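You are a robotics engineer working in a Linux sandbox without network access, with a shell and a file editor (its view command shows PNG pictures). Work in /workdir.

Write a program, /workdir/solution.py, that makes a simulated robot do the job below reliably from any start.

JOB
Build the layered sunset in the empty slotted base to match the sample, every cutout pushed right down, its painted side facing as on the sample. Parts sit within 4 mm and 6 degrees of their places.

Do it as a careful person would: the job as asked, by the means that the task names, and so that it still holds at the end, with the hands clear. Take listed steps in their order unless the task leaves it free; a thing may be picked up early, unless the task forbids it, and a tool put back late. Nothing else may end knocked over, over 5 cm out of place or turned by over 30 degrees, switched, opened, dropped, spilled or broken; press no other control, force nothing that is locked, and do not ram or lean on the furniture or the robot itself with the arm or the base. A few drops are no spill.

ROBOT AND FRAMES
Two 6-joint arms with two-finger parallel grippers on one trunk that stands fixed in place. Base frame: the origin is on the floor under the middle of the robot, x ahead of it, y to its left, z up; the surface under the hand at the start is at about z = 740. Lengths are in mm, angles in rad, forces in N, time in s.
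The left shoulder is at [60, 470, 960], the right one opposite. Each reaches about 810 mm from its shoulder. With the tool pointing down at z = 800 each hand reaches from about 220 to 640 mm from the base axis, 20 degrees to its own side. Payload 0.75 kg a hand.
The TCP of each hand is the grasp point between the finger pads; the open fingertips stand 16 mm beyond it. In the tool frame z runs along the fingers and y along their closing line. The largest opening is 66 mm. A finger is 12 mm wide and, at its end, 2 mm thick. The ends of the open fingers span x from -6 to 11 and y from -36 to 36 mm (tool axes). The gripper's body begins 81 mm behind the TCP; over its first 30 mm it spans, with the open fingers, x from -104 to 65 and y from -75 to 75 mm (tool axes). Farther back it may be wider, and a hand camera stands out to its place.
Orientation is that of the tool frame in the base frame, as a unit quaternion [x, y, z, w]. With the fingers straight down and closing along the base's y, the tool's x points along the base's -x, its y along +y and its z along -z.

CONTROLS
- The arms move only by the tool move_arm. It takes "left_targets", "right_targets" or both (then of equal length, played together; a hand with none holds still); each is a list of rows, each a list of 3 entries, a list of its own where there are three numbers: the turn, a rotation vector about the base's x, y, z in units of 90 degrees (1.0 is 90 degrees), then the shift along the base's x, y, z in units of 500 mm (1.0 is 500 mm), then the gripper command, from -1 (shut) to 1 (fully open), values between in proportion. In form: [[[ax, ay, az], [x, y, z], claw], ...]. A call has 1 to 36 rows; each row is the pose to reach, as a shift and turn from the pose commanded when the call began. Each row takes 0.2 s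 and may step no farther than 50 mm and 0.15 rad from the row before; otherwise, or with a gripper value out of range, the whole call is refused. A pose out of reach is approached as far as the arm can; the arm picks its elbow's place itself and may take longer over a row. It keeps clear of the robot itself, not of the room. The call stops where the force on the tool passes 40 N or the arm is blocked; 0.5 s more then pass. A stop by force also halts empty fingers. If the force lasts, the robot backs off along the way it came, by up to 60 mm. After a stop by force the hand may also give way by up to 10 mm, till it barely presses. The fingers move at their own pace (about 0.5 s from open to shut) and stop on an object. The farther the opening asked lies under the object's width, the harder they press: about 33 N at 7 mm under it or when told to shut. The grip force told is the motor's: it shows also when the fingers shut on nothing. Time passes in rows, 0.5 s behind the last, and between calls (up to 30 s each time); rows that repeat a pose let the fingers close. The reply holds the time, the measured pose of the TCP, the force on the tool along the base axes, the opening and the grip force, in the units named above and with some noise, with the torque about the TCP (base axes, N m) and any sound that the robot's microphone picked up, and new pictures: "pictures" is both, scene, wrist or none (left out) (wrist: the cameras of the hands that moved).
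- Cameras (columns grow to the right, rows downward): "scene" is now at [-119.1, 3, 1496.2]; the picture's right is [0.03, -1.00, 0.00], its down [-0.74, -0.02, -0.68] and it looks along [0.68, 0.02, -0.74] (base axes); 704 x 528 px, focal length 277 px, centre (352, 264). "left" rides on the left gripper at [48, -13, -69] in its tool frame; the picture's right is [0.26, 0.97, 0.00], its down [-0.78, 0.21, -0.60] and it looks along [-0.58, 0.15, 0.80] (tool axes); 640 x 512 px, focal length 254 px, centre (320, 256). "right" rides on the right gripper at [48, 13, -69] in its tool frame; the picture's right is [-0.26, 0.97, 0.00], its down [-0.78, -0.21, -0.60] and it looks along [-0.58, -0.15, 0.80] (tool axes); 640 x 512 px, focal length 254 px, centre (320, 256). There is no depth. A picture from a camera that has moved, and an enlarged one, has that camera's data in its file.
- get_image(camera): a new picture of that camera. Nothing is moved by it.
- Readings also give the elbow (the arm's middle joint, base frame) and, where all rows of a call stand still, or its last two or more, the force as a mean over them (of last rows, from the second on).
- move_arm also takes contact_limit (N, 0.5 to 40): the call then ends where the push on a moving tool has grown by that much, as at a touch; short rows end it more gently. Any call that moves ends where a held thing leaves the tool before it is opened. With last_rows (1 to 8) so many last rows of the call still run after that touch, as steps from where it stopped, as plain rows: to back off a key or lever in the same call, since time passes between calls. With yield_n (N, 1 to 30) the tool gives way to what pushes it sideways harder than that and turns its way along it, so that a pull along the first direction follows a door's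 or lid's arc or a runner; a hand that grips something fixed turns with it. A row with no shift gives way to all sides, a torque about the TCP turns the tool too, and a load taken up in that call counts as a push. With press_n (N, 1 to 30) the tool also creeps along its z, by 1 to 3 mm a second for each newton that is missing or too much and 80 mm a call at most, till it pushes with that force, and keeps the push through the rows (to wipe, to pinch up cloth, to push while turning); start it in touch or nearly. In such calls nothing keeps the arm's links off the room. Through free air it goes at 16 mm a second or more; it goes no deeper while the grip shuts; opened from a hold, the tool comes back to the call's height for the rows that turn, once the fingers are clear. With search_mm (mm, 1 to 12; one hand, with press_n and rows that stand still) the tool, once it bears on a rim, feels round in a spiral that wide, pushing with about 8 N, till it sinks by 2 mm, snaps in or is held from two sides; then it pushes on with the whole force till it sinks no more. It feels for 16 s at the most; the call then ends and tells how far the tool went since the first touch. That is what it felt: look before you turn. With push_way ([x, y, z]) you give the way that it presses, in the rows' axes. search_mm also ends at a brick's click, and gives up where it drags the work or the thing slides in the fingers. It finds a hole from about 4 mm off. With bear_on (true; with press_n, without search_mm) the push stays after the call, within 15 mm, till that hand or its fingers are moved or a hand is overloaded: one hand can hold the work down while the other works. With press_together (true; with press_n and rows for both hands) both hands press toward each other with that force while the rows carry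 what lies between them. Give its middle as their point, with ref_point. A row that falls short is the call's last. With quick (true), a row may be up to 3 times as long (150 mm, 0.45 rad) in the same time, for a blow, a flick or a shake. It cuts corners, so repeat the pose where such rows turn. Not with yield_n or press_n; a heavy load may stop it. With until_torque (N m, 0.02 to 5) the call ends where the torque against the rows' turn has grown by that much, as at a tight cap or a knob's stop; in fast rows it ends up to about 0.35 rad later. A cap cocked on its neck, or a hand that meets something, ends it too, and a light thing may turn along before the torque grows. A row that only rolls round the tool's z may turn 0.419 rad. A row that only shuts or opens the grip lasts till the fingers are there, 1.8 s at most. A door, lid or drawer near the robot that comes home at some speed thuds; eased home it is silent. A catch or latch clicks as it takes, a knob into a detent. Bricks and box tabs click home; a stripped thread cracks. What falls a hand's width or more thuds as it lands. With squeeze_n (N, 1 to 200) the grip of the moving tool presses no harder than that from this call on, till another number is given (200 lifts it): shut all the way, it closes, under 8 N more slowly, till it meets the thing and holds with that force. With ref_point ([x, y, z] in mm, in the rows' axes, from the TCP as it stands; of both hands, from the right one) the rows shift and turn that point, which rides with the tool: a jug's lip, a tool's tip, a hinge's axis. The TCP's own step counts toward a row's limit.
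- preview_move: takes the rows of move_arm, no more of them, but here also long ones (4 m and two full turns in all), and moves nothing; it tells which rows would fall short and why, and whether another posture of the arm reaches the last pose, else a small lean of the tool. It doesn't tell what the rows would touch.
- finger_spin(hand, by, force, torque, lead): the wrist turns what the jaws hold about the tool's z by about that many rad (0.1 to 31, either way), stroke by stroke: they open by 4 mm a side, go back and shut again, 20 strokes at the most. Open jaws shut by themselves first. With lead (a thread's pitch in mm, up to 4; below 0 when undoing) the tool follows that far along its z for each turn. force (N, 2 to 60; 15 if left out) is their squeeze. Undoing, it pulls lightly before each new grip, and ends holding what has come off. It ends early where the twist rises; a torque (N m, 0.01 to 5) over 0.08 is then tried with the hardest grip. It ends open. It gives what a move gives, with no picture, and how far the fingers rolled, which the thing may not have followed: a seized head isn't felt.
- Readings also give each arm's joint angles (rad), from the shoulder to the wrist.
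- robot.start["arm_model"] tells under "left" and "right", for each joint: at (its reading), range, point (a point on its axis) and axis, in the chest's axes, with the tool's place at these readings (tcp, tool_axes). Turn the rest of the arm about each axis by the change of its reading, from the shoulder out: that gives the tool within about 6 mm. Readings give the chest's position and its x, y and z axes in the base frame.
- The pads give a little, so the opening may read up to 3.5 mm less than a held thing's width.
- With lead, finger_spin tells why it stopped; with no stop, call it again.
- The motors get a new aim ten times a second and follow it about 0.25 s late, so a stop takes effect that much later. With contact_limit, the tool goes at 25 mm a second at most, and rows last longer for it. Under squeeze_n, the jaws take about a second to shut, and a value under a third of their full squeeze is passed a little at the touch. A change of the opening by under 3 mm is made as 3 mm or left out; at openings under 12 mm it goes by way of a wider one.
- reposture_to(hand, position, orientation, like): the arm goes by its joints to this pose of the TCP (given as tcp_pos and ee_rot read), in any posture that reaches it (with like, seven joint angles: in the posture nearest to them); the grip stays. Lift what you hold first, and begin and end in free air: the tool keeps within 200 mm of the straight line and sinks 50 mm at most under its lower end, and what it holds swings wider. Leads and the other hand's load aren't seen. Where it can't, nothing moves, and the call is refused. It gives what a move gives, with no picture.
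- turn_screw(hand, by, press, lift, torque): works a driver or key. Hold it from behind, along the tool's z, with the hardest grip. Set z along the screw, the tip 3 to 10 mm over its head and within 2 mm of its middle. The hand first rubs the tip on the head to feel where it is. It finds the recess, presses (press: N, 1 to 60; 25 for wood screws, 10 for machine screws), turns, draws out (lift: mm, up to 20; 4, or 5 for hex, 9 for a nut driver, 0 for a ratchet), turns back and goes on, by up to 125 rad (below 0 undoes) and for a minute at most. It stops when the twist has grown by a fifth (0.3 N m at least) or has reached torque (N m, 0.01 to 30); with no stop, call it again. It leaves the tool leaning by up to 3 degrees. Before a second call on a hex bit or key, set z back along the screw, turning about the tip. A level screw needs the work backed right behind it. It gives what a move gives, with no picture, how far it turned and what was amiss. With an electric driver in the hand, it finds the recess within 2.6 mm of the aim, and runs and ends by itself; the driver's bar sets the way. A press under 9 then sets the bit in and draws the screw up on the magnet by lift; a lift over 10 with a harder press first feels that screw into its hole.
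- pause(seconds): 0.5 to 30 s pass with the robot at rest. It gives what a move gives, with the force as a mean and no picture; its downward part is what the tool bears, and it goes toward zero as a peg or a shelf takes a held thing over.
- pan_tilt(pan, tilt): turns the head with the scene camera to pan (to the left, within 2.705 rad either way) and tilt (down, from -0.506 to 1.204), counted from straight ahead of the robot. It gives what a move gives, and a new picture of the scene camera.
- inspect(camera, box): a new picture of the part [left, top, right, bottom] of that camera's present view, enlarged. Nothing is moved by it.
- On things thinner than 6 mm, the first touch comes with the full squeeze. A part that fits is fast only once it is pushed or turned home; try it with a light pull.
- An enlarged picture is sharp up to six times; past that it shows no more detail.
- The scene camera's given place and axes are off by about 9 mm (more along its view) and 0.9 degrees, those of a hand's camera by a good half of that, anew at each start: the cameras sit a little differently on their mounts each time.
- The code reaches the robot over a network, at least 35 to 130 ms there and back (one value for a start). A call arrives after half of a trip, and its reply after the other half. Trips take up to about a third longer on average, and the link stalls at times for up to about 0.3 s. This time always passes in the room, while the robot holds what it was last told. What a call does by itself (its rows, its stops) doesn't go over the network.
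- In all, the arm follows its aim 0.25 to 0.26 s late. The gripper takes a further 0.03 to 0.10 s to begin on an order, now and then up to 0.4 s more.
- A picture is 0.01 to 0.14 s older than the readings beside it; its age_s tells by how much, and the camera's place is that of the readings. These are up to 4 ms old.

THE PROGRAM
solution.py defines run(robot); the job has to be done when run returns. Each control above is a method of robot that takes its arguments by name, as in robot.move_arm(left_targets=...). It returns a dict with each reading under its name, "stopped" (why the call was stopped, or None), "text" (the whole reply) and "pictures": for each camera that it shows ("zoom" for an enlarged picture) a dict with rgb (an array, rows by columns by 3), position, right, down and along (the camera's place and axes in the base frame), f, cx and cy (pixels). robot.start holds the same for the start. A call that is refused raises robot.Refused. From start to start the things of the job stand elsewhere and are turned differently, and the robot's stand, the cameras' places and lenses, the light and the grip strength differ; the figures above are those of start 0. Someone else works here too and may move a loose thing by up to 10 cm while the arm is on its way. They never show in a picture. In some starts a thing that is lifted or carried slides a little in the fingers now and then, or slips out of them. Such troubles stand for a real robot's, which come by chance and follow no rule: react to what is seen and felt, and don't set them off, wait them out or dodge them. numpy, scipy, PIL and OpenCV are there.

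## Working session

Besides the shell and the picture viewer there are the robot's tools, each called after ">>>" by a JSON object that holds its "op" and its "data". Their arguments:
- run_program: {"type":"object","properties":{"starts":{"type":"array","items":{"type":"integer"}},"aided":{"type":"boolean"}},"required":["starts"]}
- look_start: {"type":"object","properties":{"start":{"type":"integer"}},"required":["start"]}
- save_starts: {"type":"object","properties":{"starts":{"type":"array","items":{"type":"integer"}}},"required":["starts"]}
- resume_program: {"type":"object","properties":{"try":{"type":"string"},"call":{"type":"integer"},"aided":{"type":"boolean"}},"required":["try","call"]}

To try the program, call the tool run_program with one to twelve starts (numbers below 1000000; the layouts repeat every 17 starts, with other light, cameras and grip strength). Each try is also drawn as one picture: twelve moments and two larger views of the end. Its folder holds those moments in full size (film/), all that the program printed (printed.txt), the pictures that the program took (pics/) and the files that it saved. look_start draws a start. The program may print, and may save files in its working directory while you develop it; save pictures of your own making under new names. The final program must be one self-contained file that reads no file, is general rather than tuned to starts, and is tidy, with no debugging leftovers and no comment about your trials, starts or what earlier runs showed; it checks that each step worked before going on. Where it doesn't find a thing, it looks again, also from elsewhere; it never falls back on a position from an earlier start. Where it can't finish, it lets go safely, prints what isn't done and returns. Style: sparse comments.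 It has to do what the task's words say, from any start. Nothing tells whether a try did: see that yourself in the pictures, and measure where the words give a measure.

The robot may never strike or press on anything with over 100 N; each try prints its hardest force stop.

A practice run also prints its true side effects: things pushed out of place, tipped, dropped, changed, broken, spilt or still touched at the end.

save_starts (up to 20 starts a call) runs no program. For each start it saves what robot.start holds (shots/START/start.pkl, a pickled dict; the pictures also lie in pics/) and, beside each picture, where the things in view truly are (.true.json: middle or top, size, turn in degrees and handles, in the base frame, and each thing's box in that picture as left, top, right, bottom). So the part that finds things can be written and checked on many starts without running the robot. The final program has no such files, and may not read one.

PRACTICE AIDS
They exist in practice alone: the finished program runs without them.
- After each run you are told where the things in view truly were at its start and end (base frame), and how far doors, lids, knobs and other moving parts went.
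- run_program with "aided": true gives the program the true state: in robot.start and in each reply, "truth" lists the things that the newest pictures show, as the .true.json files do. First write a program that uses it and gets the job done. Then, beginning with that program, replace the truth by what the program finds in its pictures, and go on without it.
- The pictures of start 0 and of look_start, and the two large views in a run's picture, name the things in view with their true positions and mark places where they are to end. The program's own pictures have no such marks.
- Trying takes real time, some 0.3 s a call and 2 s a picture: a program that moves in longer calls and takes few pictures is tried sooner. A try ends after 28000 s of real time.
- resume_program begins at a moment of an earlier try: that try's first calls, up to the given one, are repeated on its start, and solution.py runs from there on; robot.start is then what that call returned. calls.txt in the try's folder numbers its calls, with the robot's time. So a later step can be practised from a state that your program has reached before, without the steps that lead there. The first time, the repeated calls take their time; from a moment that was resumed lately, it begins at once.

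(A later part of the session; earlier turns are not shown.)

```bash
cd /workdir/dev; cat src/h_survey.py src/i_plan.py
```

```text
# ---------------------------------------------------------------- finding things by colour

# Log brightness, red less green, and blue less green, against the white table.
TINTS = {"white": (0, 0, 0), "grey": (-0.48, -0.02, 0.04), "wood": (-0.68, 0.23, -0.16), "black": (-1.77, 0.03, 0),
         "blue": (-1.55, -0.4, 0.3), "green": (-1.65, -0.5, -0.58), "orange": (-1.2, 0.57, -1.05),
         "purple": (-1.6, 0.4, 0.62), "red": (-1.14, 1.0, 0.4), "yellow": (-0.91, 0.16, -1.15)}


BARE = (0.13, -0.36)  # the last two of these for the back of a cutout
CELL = 5
CELLS = grid(np.arange(0, 1200, CELL), span(900, CELL), [TABLE_Z]).reshape(1200 // CELL, -1, 3)
MIDDLE = (abs(CELLS[..., 0] - 480) < 200) & (abs(CELLS[..., 1]) < 450)


def tints(view, back):
    """The tint of each pixel; back leads from the room to the camera."""
    uv = view.pixel(place(back, CELLS[MIDDLE]))
    pixels = sample(view.rgb, uv[None, view.open_at(uv)])[0] if view.open_at(uv).sum() > 100 else view.rgb[view.free > 0]
    white = np.median(pixels[pixels.sum(1) >= np.percentile(pixels.sum(1), 60)], 0)
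    r, g, b = np.moveaxis(np.log((cv2.GaussianBlur(view.rgb, (0, 0), 0.8) + 8) / (white + 8)), 2, 0)
    return np.dstack([(r + g + b) / 3, r - g, b - g])


def tint_maps(view, back):
    """How much each pixel looks like each of the tints."""
    seen, maps = tints(view, back), []
    for light, *colour in TINTS.values():
        off = (norm(seen[..., 1:] - np.float32(colour)) / (0.07 + 0.25 * norm(colour))) ** 2
        off += ((seen[..., 0] - light) / (0.2 if light > -0.5 else 0.35)) ** 2
        maps.append(np.pad(cv2.GaussianBlur(np.exp(-off / 2), (0, 0), 1.2), 1))
    return np.array(maps, np.float32)


def likely_places(view, back, maps, stand, others):
    """The places (x, y, yaw) off the other stands at which the stand's colours match best."""
    board = stand.board
    probes = [(*place(M, c[:3]), c[3]) for shape, M in stand.model() for c in shape.colours
              if shape is board or shape is not BASE]
    for a, b, _ in board.sides(0, 0, board.high[0] + 14, board.high[1] + 14):
        probes += [(*p[:2], TABLE_Z - board.top, "white") for p in np.linspace(a, b, 5, endpoint=False)]
    points, layer = np.array([p[:3] for p in probes]), np.array([list(TINTS).index(p[3]) for p in probes])
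    places = grid(np.arange(220, 920, 14), span(640, 14), np.arange(-180, 180, 7.5) * DEG)
    if stand.found():
        places = places[(norm(places[:, :2] - stand.spot()[:2]) < 250) & (abs(wrap(places[:, 2] - stand.spot()[2])) < 1.2)]
    for other in others:
        places = places[apart(board, places, other) > -30]
    scores, best = view.rate(maps, layer, points, back @ flat(places, board.top)), []
    for _ in range(4):
        best.append(places[scores.argmax()])
        scores[(norm(places[:, :2] - best[-1][:2]) < 35) & (abs(wrap(places[:, 2] - best[-1][2])) < 20 * DEG)] = -1
    return best


def table_top(view, back, maps):
    """Which of the cells are on the part of the table that the view shows."""
    white = (sample(maps[0], view.pixel(place(back, CELLS)) + 1) > 0.25).astype(np.uint8)
    parts = cv2.connectedComponents(cv2.morphologyEx(white, cv2.MORPH_OPEN, np.ones((5, 5))))[1]
    main = (np.isin(parts, 1 + np.flatnonzero(np.bincount(parts[MIDDLE])[1:] > 100)) | MIDDLE & (CELLS[..., 0] > 400)).astype(np.uint8)
    return cv2.fillConvexPoly(main, cv2.convexHull(cv2.findNonZero(main)), 1)


# ---------------------------------------------------------------- finding a cutout that has fallen


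def cover(view, back, items):
    """The pixels in or beside any of the items."""
    mask = np.zeros_like(view.free)
    for face in (place(back @ T, face) for shape, T in items for face in shape.faces()):
        if face[:, 2].min() > 20:
            cv2.fillPoly(mask, [view.pixel(face).round().astype(np.int32)], 1)
    return cv2.dilate(mask, np.ones((7, 7), np.uint8)) > 0


class Clues:
    """What a view shows on the table besides the known items."""

    def __init__(self, view, back, table, items):
        self.view, self.back, self.items, self.tints = view, back, items, tints(view, back)
        columns, rows = np.meshgrid(*(np.arange(n) - c for n, c in zip(view.size, view.centre)))
        eye, rays = inv(back)[:3, 3], np.dstack([columns, rows, 0 * rows + view.f]) @ back[:3, :3]
        cells = (eye + rays * (TABLE_Z - eye[2]) / rays[..., 2:].clip(None, -1) - CELLS[0, 0]) / CELL
        known = cover(view, back, [item for item in items if item[0] is PLINTH or isinstance(item[0], Cutout)])
        self.free = np.pad(sample(cv2.erode(table, np.ones((5, 5))), cells[..., 1::-1]) * view.free * ~known, 1)
        colour = norm(self.tints[..., 1:])
        not_wood = norm(self.tints[..., 1:] - TINTS["wood"][1:]) + 0.5 * (self.tints[..., 0] + 0.5).clip(0)
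        on_base = cover(view, back, [item for item in items if item[0] is BASE])
        colour = np.interp(np.where(on_base, np.minimum(colour, not_wood), colour), (0.12, 0.26), (-0.3, 1))
        self.coloured = (np.pad(colour, 1) * self.free).astype(np.float32)[None]

    def colour(self, points, poses):
        """How much colour there is at a cutout's points, at each pose."""
        seen = self.back @ poses
        facing = abs((seen[:, :3, 1] * seen[:, :3, 3]).sum(1)) / norm(seen[:, :3, 3])
        return self.view.rate(self.coloured, 0, points, seen) * (facing + 0.25)

    def edges(self, ring, poses, blur):
        """How well the ring lies on edges, at each pose."""
        scale, scores = self.view.f / norm(place(self.back, poses[:, :3, 3].mean(0))), []
        maps = (self.view.edge_maps(int(np.clip(blur * scale, 2, 8))) - 0.12) * self.free
        for u, v in self.view.project(ring, self.back @ poses):
            du, dv = np.diff(u), np.diff(v)
            layer = np.round(np.arctan2(du, -dv) * 8 / np.pi).astype(np.int32) % 8
            scores.append((look_up(maps, layer, u[:, 1:] - du / 2, v[:, 1:] - dv / 2) * np.hypot(du, dv)).sum(1))
        return np.concatenate(scores) / scale / norm(np.diff(ring, axis=0)).sum()

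    def paint(self, shape, T):
        """Above nil if the face that is in view at that pose is painted or bare as it should be."""
        eye, total = inv(self.back @ T)[:3, 3], 0.0
        for x, y, z, colour in shape.colours:
            point = place(T, [(x, np.copysign(y, eye[1]), z)])
            uv = self.view.pixel(place(self.back, point))
            if self.view.open_at(uv)[0] and uncovered(place(T, eye), point, self.items, 0)[0]:
                tint = sample(self.tints, uv[None])[0, 0, 1:]
                total += np.clip(norm(tint - TINTS[colour][1:]) - norm(tint - BARE), -0.5, 0.5) * eye[1] / norm(eye)
        return total


def likely_poses(shape, clues, point, radius, rng):
    """Poses of its middle in which a cutout may have come to rest within about the radius of the point."""
    n, middle, size = 200000, (shape.low + shape.high) / 2, norm(shape.high - shape.low) / 2
    inside, ring = shape.inside(250) - middle, shape.ring(100) - middle

    def resting(poses):
        return TABLE_Z + 2 - (poses[:, 2, :3] @ ring[::3].T).min(1)

    def best(keep):
        """The best poses, but not too many at any one place."""
        order = np.argsort(-scores)[:10 * keep]
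        cell = poses[order, :2, 3] // 40 @ [1, 100]
        rank = sum((cell == c) * np.cumsum(cell == c) for c in np.unique(cell))
        return poses[order[np.argsort(rank > keep / 3, kind="stable")[:keep]]]

    tilts = rng.uniform(0, np.pi / 4, n) * rng.integers(0, 3, n) + rng.choice([-np.pi / 2, np.pi / 2], n)
    poses = about(2, rng.uniform(0, 2 * np.pi, n)) @ about(0, tilts) @ about(1, rng.uniform(0, 2 * np.pi, n))
    poses[:, :3, 3] = np.c_[point[:2] + rng.normal(size=(n, 2)) * radius / 2, resting(poses) + rng.choice([0, 22], n)]
    scores = sum(c.colour(inside[:50], poses) for c in clues)
    for keep, step in ((2000, size / 4), (1000, size / 6), (500, size / 9), (250, size / 14), (120, 3), (60, 2), (30, 2)):
        poses = best(keep)
        for _ in range(3):
            moves = rng.normal(size=(keep, 20, 6)) * np.repeat([1, 1.5 / size], 3) * np.linspace(0, step, 20)[:, None]
            near = np.repeat(poses, 20, 0) @ twist(moves.reshape(-1, 6))
            near[:, 2, 3] = near[:, 2, 3].clip(resting(near) - 2, resting(near) + 45)
            scores = sum(c.colour(inside[:80], near) if keep > 500 else c.colour(inside, near) + 2 * c.edges(ring, near, step)
                         for c in clues).reshape(keep, 20)
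            poses, scores = near[np.arange(keep) * 20 + scores.argmax(1)], scores.max(1)
    return best(12)


def seek(shape, clues, point, radius, guesses):
    """The pose of a fallen cutout, if the clues leave no doubt of it and of which side is painted."""
    rng, centre, model = np.random.default_rng(len(clues)), shift(*(shape.low + shape.high) / 2), [(shape, SAME)]
    model, sigmas = moved(inv(centre), model), np.repeat([4, 0.1], 3)

    def refine(T):
        shots = [(c.view, c.back, model, moved(inv(T), c.items)) for c in clues]
        T, fits = refine_jointly(shots, T, T, certainty(*sigmas), (6, 4, 3, 2, 1.5, 1.5))
        return sum(f.count * (f.share - 0.3) for f in fits), T, fits

    def nearby(T):
        moves = rng.normal(size=(20000, 6)) * sigmas * rng.uniform(0.3, 1.8, (20000, 1))
        scores = sum(c.view.scores(model, c.back @ T, moves, moved(inv(T), c.items))[0] for c in clues)
        return [T, *(T @ twist(moves[np.argsort(-scores)[:3]]))]

    poses = [*likely_poses(shape, clues, point, radius, rng), *(T @ centre for T in guesses)]
    for keep in (3, 1, 0):
        found = sorted(map(refine, poses), key=lambda f: -f[0])
        poses = [near for _, T, _ in found[:keep] for near in nearby(T)]
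    _, T, fits = found[0]
    paint = sum(c.paint(shape, T @ inv(centre)) for c in clues)
    if paint < 0:
        _, T, fits = refine(T @ about(2, np.pi))
    log("  SEEK paint %.1f" % paint, ["%.2f/%d" % (f.share, f.count) for f in fits], T[:3, 3])
    if abs(paint) > 0.3 and sum(f.share > 0.65 and f.count > 40 for f in fits) >= 2:
        return T @ inv(centre)
# ---------------------------------------------------------------- choosing grasps and ways

OPEN = 17.0  # the opening with which the fingers come and go
STRADDLE = 21.0  # that with which they go round the wall of the base
HIGH = 930.0  # above everything that stands in a block
FARTHEST = 598.0
HOPELESS = 50.0
LIFTS = np.array([shift(0, 0, z) for z in (0, 12, 24, 38)])


def strain(stretch):
    cost = ((stretch - stretch.clip(290, 490)) / 50) ** 2 + ((stretch - 570).clip(0) / 7) ** 2
    return np.where(stretch < FARTHEST, cost, HOPELESS)


def crowding(room):
    return np.where(room > 2.5, (9 / room.clip(1)) ** 2, HOPELESS)


def toward(arm, point, tilt, swing):
    """A tip pose at the point, with the hand and its camera leaning about towards the arm's shoulder."""
    x, y = point[:2] - arm.root[:2, 3]
    return flat((*point[:2], np.arctan2(y, x) + swing), point[2]) @ about(1, np.pi - tilt)


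def squared(hold):
    """The hold once the pads lie flat on the piece's faces."""
    turn = np.cross(hold[:3, 1], Y * np.sign(hold[1, 1]))
    return pose(rot(turn) @ hold[:3, :3], hold[:3, 3] * [1, 0, 1])


class Grasps:
    """The ways in which one arm can take a piece to a slot. holds are tip poses on the piece."""

    def __init__(self, arm, piece, slot, plan):
        self.arm, self.piece, self.slot, self.plan = arm, piece, slot, plan
        self.skin = np.r_[arm.body, finger_skin(OPEN)]
        options = list(itertools.product(piece.shape.grips, (0, np.pi), range(3, 40, 7), (0, -5, 5)))
        holds = np.array([shift(x, 0, z) @ about(0, lean * DEG) @ about(2, flip) @ about(1, np.pi - tilt * DEG)
                          for (x, z), flip, tilt, lean in options])
        costs = np.array([(x / 60) ** 2 + (tilt / 28) ** 2 + 3 * (lean != 0) for (x, z), _, tilt, lean in options])
        costs += strain(arm.stretch(piece.pose() @ LIFTS[-1] @ holds))
        costs += HOPELESS * (clearance(arm.body, holds, [(piece.shape, SAME)])[0] < 5)
        for tried in piece.tried:
            costs += 12 * np.exp(-(norm(place(holds, [-150 * UP]) - place(tried, -150 * UP))[:, 0] / 60) ** 2)
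        good = (costs < HOPELESS) & in_range(arm.joints(piece.pose() @ holds))
        self.holds, self.costs = holds[good], costs[good]
        self.carried = np.array([squared(hold) for hold in self.holds]).reshape(-1, 4, 4)
        self.at_block = self.crowd(piece.pose(), self.holds, plan.fixed + moved(plan.base.pose(), plan.base.model()))
        in_base = [(s.shape, s.at) for s in plan.slots] + plan.base.model()[1:]
        rooms = np.min([clearance(self.skin, slot.at @ T @ self.carried, in_base) for T in LIFTS], 0)
        rooms[plan.slots.index(slot)] = np.inf
        self.at_base = np.r_[crowding(rooms[:len(plan.slots)]), [crowding(rooms[len(plan.slots):].min(0, initial=25))]]

    def crowd(self, at, holds, fixed):
        """What each waiting piece costs each hold by being near, and in a last row what the fixed items cost."""
        waiting = self.plan.waiting
        tips = (at @ LIFTS[:, None] @ holds).reshape(-1, 4, 4)
        rooms = self.arm.room(self.arm.joints(tips), self.skin, [(p.shape, p.pose()) for p in waiting] + fixed)
        gaze = np.linspace(inv(self.arm.fingers)[:3, 3], 20 * UP, 12)
        rooms[-1] = np.minimum(rooms[-1], clearance(gaze, tips, [(PLATE, SAME)], 35.0)[0] - 10)
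        rooms = rooms.reshape(len(rooms), len(LIFTS), len(holds)).min(1)
        rooms[waiting.index(self.piece)] = np.inf
        return crowding(np.r_[rooms[:len(waiting)], [rooms[len(waiting):].min(0)]])

    def reach(self, base):
        wrists = place(self.slot.at @ LIFTS[-1] @ self.carried, [(0, 0, -HAND - TIP[2, 3])])[:, 0]
        return self.costs + strain(norm(place(base, wrists) - self.arm.root[:3, 3]))

    def least_crowding(self):
        """The crowding that no order of the work avoids."""
        pairs = [np.minimum(self.at_block[k], self.at_base[j]) for k, p in enumerate(self.plan.waiting)
                 for j, s in enumerate(self.plan.slots) if p.kind == s.kind]
        return np.max(pairs + [self.at_block[-1], self.at_base[-1]], 0)

    def weigh(self, base):
        """The likeliest holds, their costs, and the crowding by each waiting piece and each filled slot."""
        costs = self.reach(base)
        order = np.argsort(costs + self.least_crowding())[:14]
        order = order[costs[order] < HOPELESS]
        by_piece = np.maximum(self.at_block[:, order], self.crowd(base @ self.slot.at, self.carried[order], self.plan.fixed))
        return self.holds[order], costs[order], by_piece, self.at_base[:, order]


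class Plan:
    """Which arm takes which of the waiting pieces to which of the empty slots, how, and in what order."""

    def __init__(self, arms, base, slots, waiting, fixed):
        self.base, self.slots, self.waiting, self.fixed = base, slots, waiting, fixed
        self.grasps = [Grasps(arm, p, s, self) for s in slots for p in waiting if p.kind == s.kind for arm in arms]

    def bounds(self, poses):
        """For each pose of the base, about the least that the work can cost."""
        least = np.full((len(self.slots), len(poses)), HOPELESS)
        for g in self.grasps:
            k = self.slots.index(g.slot)
            least[k] = np.minimum(least[k], (g.reach(poses) + g.least_crowding()).min(1, initial=HOPELESS))
        return least.sum(0)

    def steps(self, base):
        """The cheapest order of the work with the base at that pose, as (cost, grasps, hold) for each slot."""
        weighed = [(g, *g.weigh(base)) for g in self.grasps]
        choices = [[k for k, p in enumerate(self.waiting) if p.kind == s.kind] for s in self.slots]
        return min((self.order(weighed, list(pairing)) for pairing in itertools.product(*choices)
                    if len(set(pairing)) == len(pairing)), key=total)

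    def order(self, weighed, pairing):
        n = len(pairing)
        states = np.arange(2 ** n)
        done = states[:, None] >> np.arange(n) & 1
        tables, ways = [[np.full((2 ** n, 1), HOPELESS)] for _ in pairing], [[(None, None)] for _ in pairing]
        for g, holds, costs, by_piece, by_slot in weighed:
            k = self.slots.index(g.slot)
            if g.piece is self.waiting[pairing[k]]:
                crowd = np.where(done[..., None], by_slot[:-1], by_piece[pairing]).max(1)
                tables[k].append(costs + np.maximum(crowd, np.maximum(by_piece[-1], by_slot[-1])))
                ways[k] += [(g, hold) for hold in holds]
        tables = [np.hstack(table) for table in tables]
        early = 0.02 * np.arange(n) * (n - done.sum(1))[:, None] / n
        cost = np.where(done, np.inf, np.array([table.min(1) for table in tables]).T + early)
        after, rest = states[:, None] | 1 << np.arange(n), np.zeros(2 ** n)
        for _ in range(n):
            rest[:-1] = (cost + rest[after]).min(1)[:-1]
        state, steps = 0, []
        for _ in range(n):
            k = (cost[state] + rest[after[state]]).argmin()
            steps.append((tables[k][state].min(), *ways[k][tables[k][state].argmin()]))
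            state = after[state, k]
        return steps


def total(steps):
    return sum(cost for cost, _, _ in steps)


def apart(board, spots, other):
    """How far the board, at each of the spots, is from another stand's board."""
    gaps = []
    yaws = spots[..., 2], other.spot()[2]
    dx, dy = np.moveaxis(spots[..., :2] - other.spot()[:2], -1, 0)
    for angle in (yaws[0], yaws[0] + np.pi / 2, yaws[1], yaws[1] + np.pi / 2):
        gaps.append(abs(dx * np.cos(angle) + dy * np.sin(angle)) - sum(
            b.high[0] * abs(np.cos(angle - yaw)) + b.high[1] * abs(np.sin(angle - yaw))
            for b, yaw in zip((board, other.board), yaws)))
    return np.max(gaps, 0)


def free_spots(stand, spots, others, front):
    """Where the stand is on the table and off the others, or at least no worse off than it is now."""
    def gaps(at):
        near = at[..., 0] - stand.board.high[0] * abs(np.cos(at[..., 2])) - stand.board.high[1] * abs(np.sin(at[..., 2]))
        return np.stack([near - front] + [apart(stand.board, at, other) - 10 for other in others], -1)

    return (gaps(spots) > gaps(stand.spot()).clip(None, 0) - 2).all(-1)


def slide_way(stand, spot, others, front):
    """The corners of a free way from where the stand is to the spot, or None."""
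    here, t = stand.spot(), np.linspace(0, 1, 10)[:, None, None]
    corners = (here + spot) / 2 + grid(span(90, 15), span(90, 15), span(20, 10) * DEG)
    free = free_spots(stand, np.r_[here + (corners - here) * t, corners + (spot - corners) * t], others, front).all(0)
    if free.any():
        return [corners[free][norm((corners[free] - (here + spot) / 2) * [1, 1, 150]).argmin()], spot]


def best_way(plan, others, front):
    """The way to the best spot for the base, and what the work will cost there."""
    base = plan.base
    spots = base.spot() + grid(span(300, 14), span(210, 14), span(30, 10) * DEG)
    spots = spots[free_spots(base, spots, others, front) & (spots[:, 0] < 500)]
    effort = norm((spots - base.spot()) * [0.01, 0.01, 8])
    bounds = plan.bounds(flat(spots, BASE.top)) + effort
    best, least, tried = None, np.inf, 0
    while tried < 5 and bounds.min(initial=np.inf) < least:
        k = bounds.argmin()
        way = slide_way(base, spots[k], others, front)
        bounds[norm((spots - spots[k]) * [1, 1, 150]) < (30 if way else 15)] = np.inf
        if way:
            cost, tried = total(plan.steps(flat(spots[k], BASE.top))) + effort[k], tried + 1
            if cost < least:
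                best, least = way, cost
    return best, least


def handle(arms, base, spots, items):
    """The arm and hold on the wall between a long slot and the edge with which the base is best drawn through the spots."""
    poses, best = flat(spots, BASE.top), (HOPELESS, None, None)
    options = list(itertools.product([s[:2] for s in BASE.slots if abs(s[1]) > 50 and s[2] > 10], (0, np.pi), range(5, 40, 6)))
    holds = np.array([flat((x, y + np.sign(y) * (STRADDLE / 2 + 1), flip)) @ shift(0.07 * tilt, 0, 0)
                      @ about(1, np.pi - tilt * DEG) for (x, y), flip, tilt in options])
    steps = np.diff(spots, axis=0)[:, None] * [1, 1, 80]
    rub, (x, y, _) = steps / norm(steps)[..., None].clip(1e-6), np.moveaxis(poses[1:, :3, :3] @ holds[:, :3, 3].T, 1, 0)
    lever = abs(80 * rub[..., 2] - x * rub[..., 1] + y * rub[..., 0])  # with which the friction twists the grip
    for arm in arms:
        skin = arm.skin(STRADDLE)
        rooms = [arm.room(arm.joints(T @ lift @ holds), skin, items + moved(T, base.model()[1:])).min(0)
                 for T in poses for lift in LIFTS[::3]]
        costs = np.array([(tilt / 25) ** 2 for _, _, tilt in options]) + (lever.mean(0) / 40) ** 2
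        costs += crowding(np.min(rooms, 0) - 2) + strain(arm.stretch(poses[:, None] @ holds)).max(0)
        best = min(best, (costs.min(), arm, holds[costs.argmin()]), key=lambda option: option[0])
    return best[1:]


def exits(arm, T, skin, items):
    """Ways from a tip pose, straight up and then back: (cost, joint angles on the way up, those at the end)."""
    column = np.array([shift(0, 0, z) @ T for z in range(0, 260, 10)])
    q = arm.joints(column)
    room = arm.room(q, skin, items).min(0)
    usable = np.cumprod(in_range(q) & (room >= min(room[0], 4) - 3)) > 0
    usable[0] = True
    lowest = place(T, skin)[:, 2].min()
    top = min(usable.sum() - 1, max(0, int((HIGH - lowest) / 10) + 1))
    inward = (arm.root[:3, 3] - T[:3, 3]) * [1, 1, 0]
    ways = []
    for k in sorted({top, top * 3 // 4, top // 2, top // 4}):
        for up, back in ((0, 0), (25, 35), (60, 70), (110, 130), (0, 70)):
            end = shift(*(inward / norm(inward) * back + UP * up)) @ column[k]
            if back and not in_range(arm.joints(end)):
                continue
            cost = max(0, HIGH - lowest - 10 * k - up) + 0.15 * (up + back) + 0.3 * max(0, arm.stretch(end) - 570)
            ways.append((cost, q[:k + 1], arm.joints(end)))
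    return sorted(ways, key=lambda way: way[0])


def wriggle(arm, T, skin, items):
    """A way like those of exits that also turns the hand, sought step by step."""
    rng, ways, costs = np.random.default_rng(0), arm.joints(T)[None, None], np.zeros(1)
    for _ in range(30):
        ways, costs = np.repeat(ways, 64 // len(ways), 0), np.repeat(costs, 64 // len(ways))
        tips = shift(0, 0, 4) @ arm.tip(ways[:, -1]) @ twist(rng.normal(size=(64, 6)) * ([4] * 3 + [0.02] * 3))
        q, low = arm.joints(tips), (HIGH - place(tips, skin)[..., 2].min(1)).clip(0)
        costs = costs + crowding(arm.room(q, skin, items).min(0))
        best = np.argsort(costs + 0.25 * low + 0.2 * (arm.stretch(tips) - 550).clip(0))[:8]
        ways, costs = np.concatenate([ways, q[:, None]], 1)[best], costs[best]
        if low[best[0]] == 0:
            break
    return [(0, ways[0], ways[0, -1])]


def route(arm, goal, opening, items):
    """Joint angles up from where the arm is, over to above the goal, and down to it."""
    skin, known = arm.skin(opening), {}

    def room(a, b):
        key = a.tobytes() + b.tobytes()
        if key not in known:
            known[key] = arm.room(np.r_[[a], arm.sweep(a, b, 14)], skin, items).min()
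        return known[key]

    best, most, ups, downs = None, 3.0, [], []
    for find in (exits, wriggle):
        if most < 8:
            ups, downs = find(arm, arm.tip(), skin, items) + ups, find(arm, goal, skin, items) + downs
        pairs = sorted(itertools.product(ups, downs), key=lambda pair: pair[0][0] + pair[1][0])
        for (_, rise, high), (_, fall, above) in pairs[:150]:
            if most < 16 and (least := min(room(rise[-1], high), room(fall[-1], above))) > most:
                if (least := min(least, room(high, above))) > most:
                    best, most = (rise, high, above, fall), least
    if best is None:
        raise Trouble(f"the {arm.name} arm has no clear way")
    rise, high, above, fall = best
    return ([*rise[1:4], *rise[5::2], rise[-1], *arm.sweep(rise[-1], high, 25), *arm.sweep(high, above, 40)],
            [*arm.sweep(above, fall[-1], 25), *fall[::2][::-1]])
```

```bash
cd /workdir/dev; cat src/j_job.py
```

```text
# ---------------------------------------------------------------- the job

GOOD = 0.55  # the share of a model's edges that a true match shows at least
NUDGE = [0.5, 0.5, 0.005]  # how far a touch may shift a stand
GAZES = [(0, 0.85), (0.35, 0.95), (-0.35, 0.95), (0, 0.6)]  # pan and tilt of the head
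SLIDING = np.array([5, 0.3, 6, 0.015, 0.1, 0.01])  # how far a piece may have slid in the fingers
ASIDE = [(0, 0)] * 3 + [(1.3, 0), (-1.3, 0), (0, 1), (0, -1), (2.5, 0), (-2.5, 0), (0, 2), (0, -2), (0, 0)]


class Job:
    def __init__(self, robot):
        self.robot, self.belief = robot, Belief()
        self.belief.set("scene", 0, [8, 8, 14, 0.014, 0.014, 0.014])
        self.arms = [Arm(robot, name, self.belief) for name in ("left", "right")]
        self.base = Stand("base", BASE, self.belief)
        self.blocks = [Stand(f"block {k + 1}", board, self.belief) for k, board in enumerate(BLOCKS)]
        self.sample = Stand("sample", PLINTH, self.belief, moved(shift(0, 0, 24), [(BASE, SAME)] + stand(DESIGN)))
        self.stands = [self.base, *self.blocks, self.sample]
        self.pieces = [Piece(kind, block, shift(x, y, 0)) for block, rack in zip(self.blocks, RACKS) for kind, x, y in rack]
        self.slots = [Slot(kind, shift(x, y, 0)) for kind, x, y in DESIGN]
        self.scene, self.front, self.slides = None, 0.0, 0

    def items(self, without=()):
        return [(PLATE, SAME)] + [item for s in self.stands if s not in without for item in s.items(without)]

    def other(self, arm):
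        return self.arms[arm is self.arms[0]]

    def empty_slots(self):
        return [s for s in self.slots if not any(p.slot is s for p in self.base.pieces)]

    def plan(self):
        waiting = [p for p in self.pieces if p.stand in self.blocks]
        return Plan(self.arms, self.base, self.empty_slots(), waiting, self.items([self.base, *waiting]))

    # ---- looking

    def survey(self):
        """Finds every stand with the scene camera, turning the head till it has."""
        for arm in self.arms:
            self.park(arm)
        seen = []
        for pan, tilt in GAZES:
            view = self.scene = View(self.robot.pan_tilt(pan=pan, tilt=tilt)["pictures"]["scene"])
            maps = tint_maps(view, self.back())
            for s in self.stands:
                if s not in seen and self.find(view, maps, s, seen):
                    seen.append(s)
            self.front = self.front or table_front(view, self.back(), maps, self.items())
            if len(seen) == len(self.stands):
                return
        if unseen := [s.name for s in self.stands if s not in seen and not (s is self.sample and s.found())]:
            raise Trouble("not to be seen: " + ", ".join(unseen))

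    def back(self, arm=None):
        """From the room to the arm's camera, or without an arm to the scene camera."""
        return inv(arm.camera() if arm else self.scene.camera @ twist(self.belief["scene"]))

    def zoom(self, arm, points):
        """An enlarged view of the points from the arm's camera, or without an arm from the scene camera."""
        whole = arm.whole if arm else self.scene
        uv = whole.pixel(place(self.back(arm), points))
        box = np.r_[uv.min(0) - 6, uv.max(0) + 6].clip(0, np.tile(whole.size, 2)).astype(int)
        if (box[2:] - box[:2]).min() < 20:
            return None
        view = View(self.robot.inspect(camera=arm.name if arm else "scene", box=box.tolist())["pictures"]["zoom"])
        if arm:
            arm.stay()
            mask_fingers(view, arm.fingers, arm.opening)
        return view

    def find(self, view, maps, s, others):
        def where():
            return self.back() @ s.pose()

        def attempt(spot):
            self.belief.set(s.name, spot, [12, 12, 0.07])
            return self.belief.match(view, where, s.model(), moved(inv(s.pose()), self.items([s]))), spot

        known, before = s.found(), self.belief.state()
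        fit, spot = max(map(attempt, likely_places(view, self.back(), maps, s, others)), key=lambda a: a[0].score)
        log("  scene", s.name, round(fit.share, 2))
        if fit.share < 0.4:
            self.belief.restore(before)
            return False
        self.belief.set(s.name, spot, [12, 12, 0.07])
        self.belief.absorb(where, fit)
        if not known and s is not self.sample:  # which way round it stands shows better from close up
            close, scores = self.zoom(None, place(s.pose(), s.board.skin(300))), []
            for _ in range(2):
                scores.append(self.belief.match(close, where, s.model()).score)
                s.turn_round()
            log("  flip", np.round(scores, 2).tolist())
            if scores[1] > scores[0]:
                s.turn_round()
        return True

    def sight(self, arm, s, without=()):
        """Corrects what is known by the arm's newest picture of a stand; False if too little of it is in view."""
        def where():
            return inv(arm.camera()) @ s.pose()

        others = self.items([s]) + self.other(arm).items() + ([(arm.held.shape, arm.tip() @ arm.held.at)] if arm.held else [])
        others = moved(inv(s.pose()), others)
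        if len(arm.view.edges(s.model(without), where(), others)[0]) < 60:
            return False
        fit = self.belief.match(arm.view, where, s.model(without), others)
        if fit.share < GOOD:
            raise Trouble(f"the {s.name} is not where it was")
        self.belief.absorb(where, fit)
        return True

    def sight_piece(self, arm, piece, at, sigmas):
        """The fit of a piece expected at that pose in the tip frame, given there as well."""
        grip = shift(*inv(at)[:3, 3])
        others = moved(inv(arm.tip() @ at @ grip), self.items([piece]))
        moves = np.random.default_rng(0).normal(size=(3000, 6)) * sigmas
        fit = arm.view.search([(piece.shape, inv(grip))], arm.fingers @ at @ grip, certainty(*sigmas), moves, others, 2, 2)
        fit.T = inv(arm.fingers) @ fit.T @ inv(grip)
        return fit

    def sight_held(self, arm, s, doubt=False):
        """Finds how the held piece lies in the fingers: as it was taken, unless it shows that it has slid."""
        piece, firm = arm.held, np.array([0.3, 0.25, 0.2, 0.012, 0.004, 0.008])
        if arm.opening < 3:
            raise Trouble(f"the {piece.kind} is no longer in the fingers")
        fit = self.sight_piece(arm, piece, piece.taken, firm)
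        slid = self.sight_piece(arm, piece, piece.at, SLIDING)
        log("    scores %.2f %.2f" % (fit.score, slid.score), u6(inv(fit.T) @ slid.T))
        piece.at, better = fit.T if fit.share > 0.45 else piece.at, slid.score > fit.score + 0.06 and slid.share > 0.5
        if better or doubt or fit.share < 0.6:
            found = self.side_look(arm, s)
            if found is None and better:
                piece.taken = piece.at = slid.T
            elif found is not None and norm(place(found, piece.shape.feet) - place(piece.at, piece.shape.feet)).max() > 1.5:
                piece.taken = piece.at = self.sight_piece(arm, piece, found, firm).T

    def side_look(self, arm, s):
        """The held piece's pose in the fingers, as a camera that faces it sees it against the stand; or None."""
        piece, at = arm.held, arm.tip() @ arm.held.at
        grip = shift(*inv(piece.at)[:3, 3])

        def facing(eye):
            way = place(inv(at), inv(self.back(eye))[:3, 3])
            return abs(way[1]) / norm(way)

        for eye in sorted((eye for eye in (None, self.other(arm)) if facing(eye) > 0.3), key=facing, reverse=True):
            view = self.zoom(eye, np.r_[place(s.pose(), s.board.skin(300)), place(at, piece.shape.skin(20))])
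            if view is None:
                continue
            others = moved(inv(s.pose()), self.items([s]) + arm.items() + [(piece.shape, at)])
            board = self.belief.match(view, lambda: self.back(eye) @ s.pose(), s.model(), others)
            expected = board.T @ inv(s.pose()) @ at @ grip
            moves = np.random.default_rng(0).normal(size=(20000, 6)) * SLIDING * 1.5
            fit = view.search([(piece.shape, inv(grip))], expected, certainty(*SLIDING), moves,
                              moved(inv(at @ grip), self.items() + arm.items()), 3, 3)
            log("    SIDE", eye and eye.name, "%.2f board %.2f piece %.2f n%d" % (facing(eye), board.share, fit.share, fit.count), u6(inv(expected) @ fit.T))
            if board.share > 0.4 and fit.share > 0.6 and fit.count > 25:
                return piece.at @ grip @ inv(expected) @ fit.T @ inv(grip)

    def calibrate(self, arm):
        """Shows the arm's camera its own fingers, and the stands from a few postures."""
        block = min(self.blocks, key=lambda s: norm(s.pose()[:3, 3] - arm.root[:3, 3]))
        shots, replies = [], []
        for s, swing, opening in ((self.base, 0.7, 66), (self.base, -0.7, 45), (block, -0.7, 30), (block, 0.7, OPEN)):
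            point = np.r_[s.pose()[:2, 3], HIGH + 25]
            inward = (arm.root[:3, 3] - point) * [1, 1, 0]
            for back in range(60, 400, 20):
                goal = toward(arm, point + inward / norm(inward) * back, 0.25, 0) @ about(2, swing)
                if arm.stretch(goal) < 550 and arm.room(arm.joints(goal[None]), arm.skin(66), self.items()).min() > 24:
                    break
            self.travel(arm, goal, opening, look=True)
            shots.append((View(arm.reply["pictures"][arm.name]), arm.opening))
            replies.append((s, arm.reply))
        fit = locate_fingers(shots, inv(arm.mount) @ TIP)
        if fit.share < 0.35:
            raise Trouble(f"the {arm.name} camera does not make out its fingers")
        arm.fingers = fit.T
        for s, reply in replies:
            arm.read(reply)
            self.belief.set((arm.name, "slop"), 0, SLOP)
            self.sight(arm, s)
        arm.calibrated = True

    # ---- moving

    def travel(self, arm, goal, opening=None, check=None, look=False):
        over, down = route(arm, goal, max(opening or 0, arm.opening), self.items() + self.other(arm).items())
        if check or opening is not None:
            arm.follow(over, look=bool(check))
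            over = []
        if check:
            self.sight(arm, check)
        arm.follow(over + down, opening, look=look)

    def park(self, arm):
        goal = flat((250, 470 * arm.side, -1.2 * arm.side), 1090) @ about(1, np.pi)
        for _ in range(4):
            try:
                return self.travel(arm, goal) if norm(arm.tip()[:3, 3] - goal[:3, 3]) > 50 else None
            except Trouble:
                arm.back_off()
        raise Trouble(f"the {arm.name} arm cannot be drawn back")

    def slide(self, way):
        """Draws the base over the table, held by the wall between a slot and its edge."""
        base, spots = self.base, [self.base.spot()]
        for corner in way:
            spots += list(np.linspace(spots[-1], corner, 2 + int(norm((corner - spots[-1]) * [1, 1, 150]) / 40))[1:])
        while (found := handle(self.arms, base, np.array(spots), self.items([base])))[0] is None:
            spots.pop()
            if len(spots) < 2:
                raise Trouble("the hands find no hold on the base")
        arm, hold = found
        log("  HANDLE", arm.name, hold[:3, 3], hold[:3, 2].round(2).tolist(), len(spots))

        def aim(height, aside=0):
            return base.pose() @ shift(0, aside, height) @ hold

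        def off():
            return (inv(base.pose()) @ arm.tip() - hold)[:3, 3]

        self.park(self.other(arm))
        self.travel(arm, aim(20), STRADDLE, check=base, look=True)
        for aside in (0, 0, 1.5, -1.5, 3, -3):
            self.sight(arm, base)
            for _ in range(4):
                arm.follow(arm.joints(np.array([aim(height, aside) for height in (16, 16, 6)])))
                if abs(off()[1] - aside) < 1 and abs(off()[0]) < 2:
                    break
            arm.go(aim(-7, aside), 3, look=True, force=-2 * UP)
            self.belief.loosen(base.name, NUDGE)
            self.sight(arm, base)
            log("    HOOK", off(), arm.reply[arm.name + "_force"])
            if off()[2] < -2.5:
                break
            arm.go(aim(18), 6, look=True, force=0)
        else:
            raise Trouble("the finger finds no slot in the base")
        try:
            arm.follow([arm.q] * 3, 0, force=0)
            log("    GRIP", arm.opening)
            for spot in spots[1:]:
                self.draw(arm, hold, spot)
            if norm((base.spot() - spots[-1]) * [1, 1, 150]) > 12:
                self.draw(arm, hold, spots[-1])
        finally:
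            arm.follow([arm.q] * 2, max(arm.opening + 4, 18), force=0)
            arm.go(shift(0, 0, 25) @ arm.tip(), 8, force=0)
            self.belief.loosen(base.name, [3, 3, 0.03])

    def draw(self, arm, hold, spot):
        base = self.base
        hold = pose(hold[:3, :3], (*place(inv(base.pose()), arm.tip()[:3, 3])[:2], -8))
        tips = flat(np.linspace(base.spot(), spot, 7)[1:], BASE.top) @ hold
        way = tips[-1, :3, 3] - tips[0, :3, 3]
        self.belief.loosen(base.name, [5, 5, 0.04])
        arm.follow(arm.joints(tips), look=True, force=7 * way / (norm(way) + 1))
        T = arm.tip() @ inv(hold)
        self.belief.set(base.name, (*T[:2, 3], spot[2] + wrap(yaw_of(T) - spot[2])), [8, 8, 0.08])
        self.sight(arm, base)
        log("  #%d draw lag" % _N[0], (base.spot() - spot) / [1, 1, DEG], u6(inv(base.pose()) @ T), (inv(base.pose()) @ arm.tip())[:3, 3], arm.opening, arm.reply[arm.name + "_force"], arm.reply[arm.name + "_ft_torque"])
        if not 9 < arm.opening < 20:
            raise Trouble("the base has slipped from the fingers")

    def fetch(self, arm, piece, hold):
        block = piece.stand
        for height in np.linspace(1, 0.3, 6) * (piece.shape.high[2] - hold[2, 3] + 6):
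            if in_range(arm.joints(piece.pose() @ shift(0, 0, height) @ hold)):
                break

        def miss(above):
            return place(inv(piece.pose()), arm.tip()[:3, 3]) - hold[:3, 3] - above * UP

        self.travel(arm, piece.pose() @ shift(0, 0, height) @ hold, OPEN, check=block, look=True)
        for _ in range(5):
            self.sight(arm, block)
            if abs(miss(height)[1]) < 2:
                arm.go(piece.pose() @ hold, 6, look=True, force=0)
                self.sight(arm, block)
                if abs(miss(0)[2]) < 7:
                    break
            arm.go(piece.pose() @ shift(0, 0, height) @ hold, 10, look=True)
        else:
            raise Trouble(f"the fingers do not get round the {piece.kind}")
        for _ in range(3):
            if abs(miss(0)[1]) < 1.2 and norm(miss(0)) < 3:
                break
            arm.go(piece.pose() @ hold, 10)
        arm.stay(0, rows=3)
        if not 3 < arm.opening < 8:
            width = arm.opening
            arm.stay(OPEN, rows=2)
            raise Trouble(f"the fingers shut on {width} mm, not on the {piece.kind}")
        piece.put(None, inv(squared(inv(piece.pose()) @ arm.tip())))
        arm.held, piece.taken = piece, piece.at
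        arm.go(shift(0, 0, 22) @ arm.tip(), 4)
        self.belief.loosen(block.name, NUDGE)

    def insert(self, arm, s, at):
        """Sets the held piece into its place on a stand, and lets go of it."""
        piece, feet = arm.held, arm.held.shape.feet

        def aim(height, aside=(0, 0)):
            return s.pose() @ at @ shift(*aside, TAB_DEPTH + height) @ inv(piece.at)

        def tabs():
            """Where the tabs' ends are, from the mouths of their slots."""
            return place(inv(s.pose() @ at) @ arm.tip() @ piece.at, feet) - feet * X

        def press(path, force=0):
            arm.follow(path, look=True, force=force)
            self.belief.loosen(s.name, NUDGE)
            self.sight(arm, s)
            self.sight_held(arm, s)
            return tabs()[:, 2].max()

        self.travel(arm, aim(18), check=s, look=True)
        for attempt, aside in enumerate(ASIDE):
            self.sight(arm, s)
            self.sight_held(arm, s, doubt=attempt > 0 or SIDE_ALWAYS)
            for _ in range(6):  # where the arm comes to rest is partly chance, so it tries till that is over the slot
                arm.follow(arm.joints(np.array([aim(height, aside) for height in (14, 14, 3.5)])))
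                log("    HOVER", tabs().round(1).tolist())
                if abs((tabs()[:, :2] - aside) * [0.7, 1]).max() < 0.8:
                    break
            high = press(arm.line(aim(-7, aside), 2.5))
            if high < -3.5:
                break
            low = tabs()[:, 2].min()
            felt = low - 0.3 if 1 < low < 6 else high if high < -1 else 0  # standing on the board tells its height
            piece.at, piece.taken = piece.at @ shift(0, 0, -felt), piece.taken @ shift(0, 0, -felt)
            arm.go(aim(16), 6, look=True, force=0)
        else:
            raise Trouble(f"the {piece.kind} does not go into its slot")
        for force in (5, 10, 16):
            if press(arm.line(aim(-TAB_DEPTH), 2.5), -force * UP) < 1.5 - TAB_DEPTH:
                break
        arm.follow([arm.q], force=0)
        arm.stay(OPEN, rows=2)
        arm.held, hold = None, inv(piece.at)
        piece.put(s, at)
        arm.go(shift(0, 0, 25) @ arm.tip(), 8, look=True)
        self.belief.loosen(s.name, NUDGE)
        self.push_home(arm, piece, hold)

    def push_home(self, arm, piece, hold):
        """Looks whether the piece just let go sits right down, and if not pushes it once more."""
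        for force in (16, 25, 0):
            self.sight(arm, piece.stand)
            at = inv(arm.tip()) @ piece.pose()
            fit = self.sight_piece(arm, piece, at, np.array([1, 1, 3, 0.03, 0.03, 0.02]))
            proud = place(inv(at) @ fit.T, piece.shape.feet)[:, 2].max() + TAB_DEPTH
            log("    PROUD %.1f" % proud)
            piece.seated = fit.share > 0.45 and proud < (3.5 if force == 16 else 5)
            if piece.seated or not force:
                return
            arm.go(piece.pose() @ hold, 6, force=0)
            arm.stay(0, rows=3)
            arm.follow([arm.q] * 2, force=-force * UP)
            arm.follow([arm.q], force=0)
            arm.stay(OPEN, rows=2)
            arm.go(shift(0, 0, 25) @ arm.tip(), 8, look=True)

    # ---- the whole

    def step(self):
        for arm in self.arms:
            if not arm.calibrated:
                self.park(self.other(arm))
                self.calibrate(arm)
        for arm in self.arms:
            if arm.held:
                return self.deliver(arm)
        plan = self.plan()
        steps = plan.steps(self.base.pose())
        if self.slides < 8 and max(cost for cost, _, _ in steps) > (5 if self.slides == 0 else 12):
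            way, cost = best_way(plan, self.stands[1:], max(190, self.front - 25))
            if cost < total(steps) - 8:
                self.slides += 1
                return self.slide(way)
        cost, grasps, hold = steps[0]
        if cost >= HOPELESS:
            raise Trouble("a cutout or its slot is out of reach")
        self.park(self.other(grasps.arm))
        piece = grasps.piece
        piece.slot, piece.tries = grasps.slot, 0
        piece.tried.append(hold)
        self.fetch(grasps.arm, piece, hold)

    def deliver(self, arm):
        """Takes the held piece to its slot; if that has failed twice, back to its block for another hold."""
        piece = arm.held
        piece.tries += 1
        self.insert(arm, *(piece.home if piece.tries % 4 in (3, 0) else (self.base, piece.slot.at)))

    def build(self):
        for _ in range(14):
            try:
                self.survey()
                while self.empty_slots():
                    self.step()
                break
            except (Trouble, self.robot.Refused) as trouble:
                print("Looking again:", trouble)
                if any(arm.held and arm.opening < 3 for arm in self.arms):
                    self.survey()
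                    break
        for arm in self.arms:
            self.park(arm)


def run(robot):
    try:
        Job(robot).build()
    except Trouble as trouble:
        print("Not done:", trouble)
```

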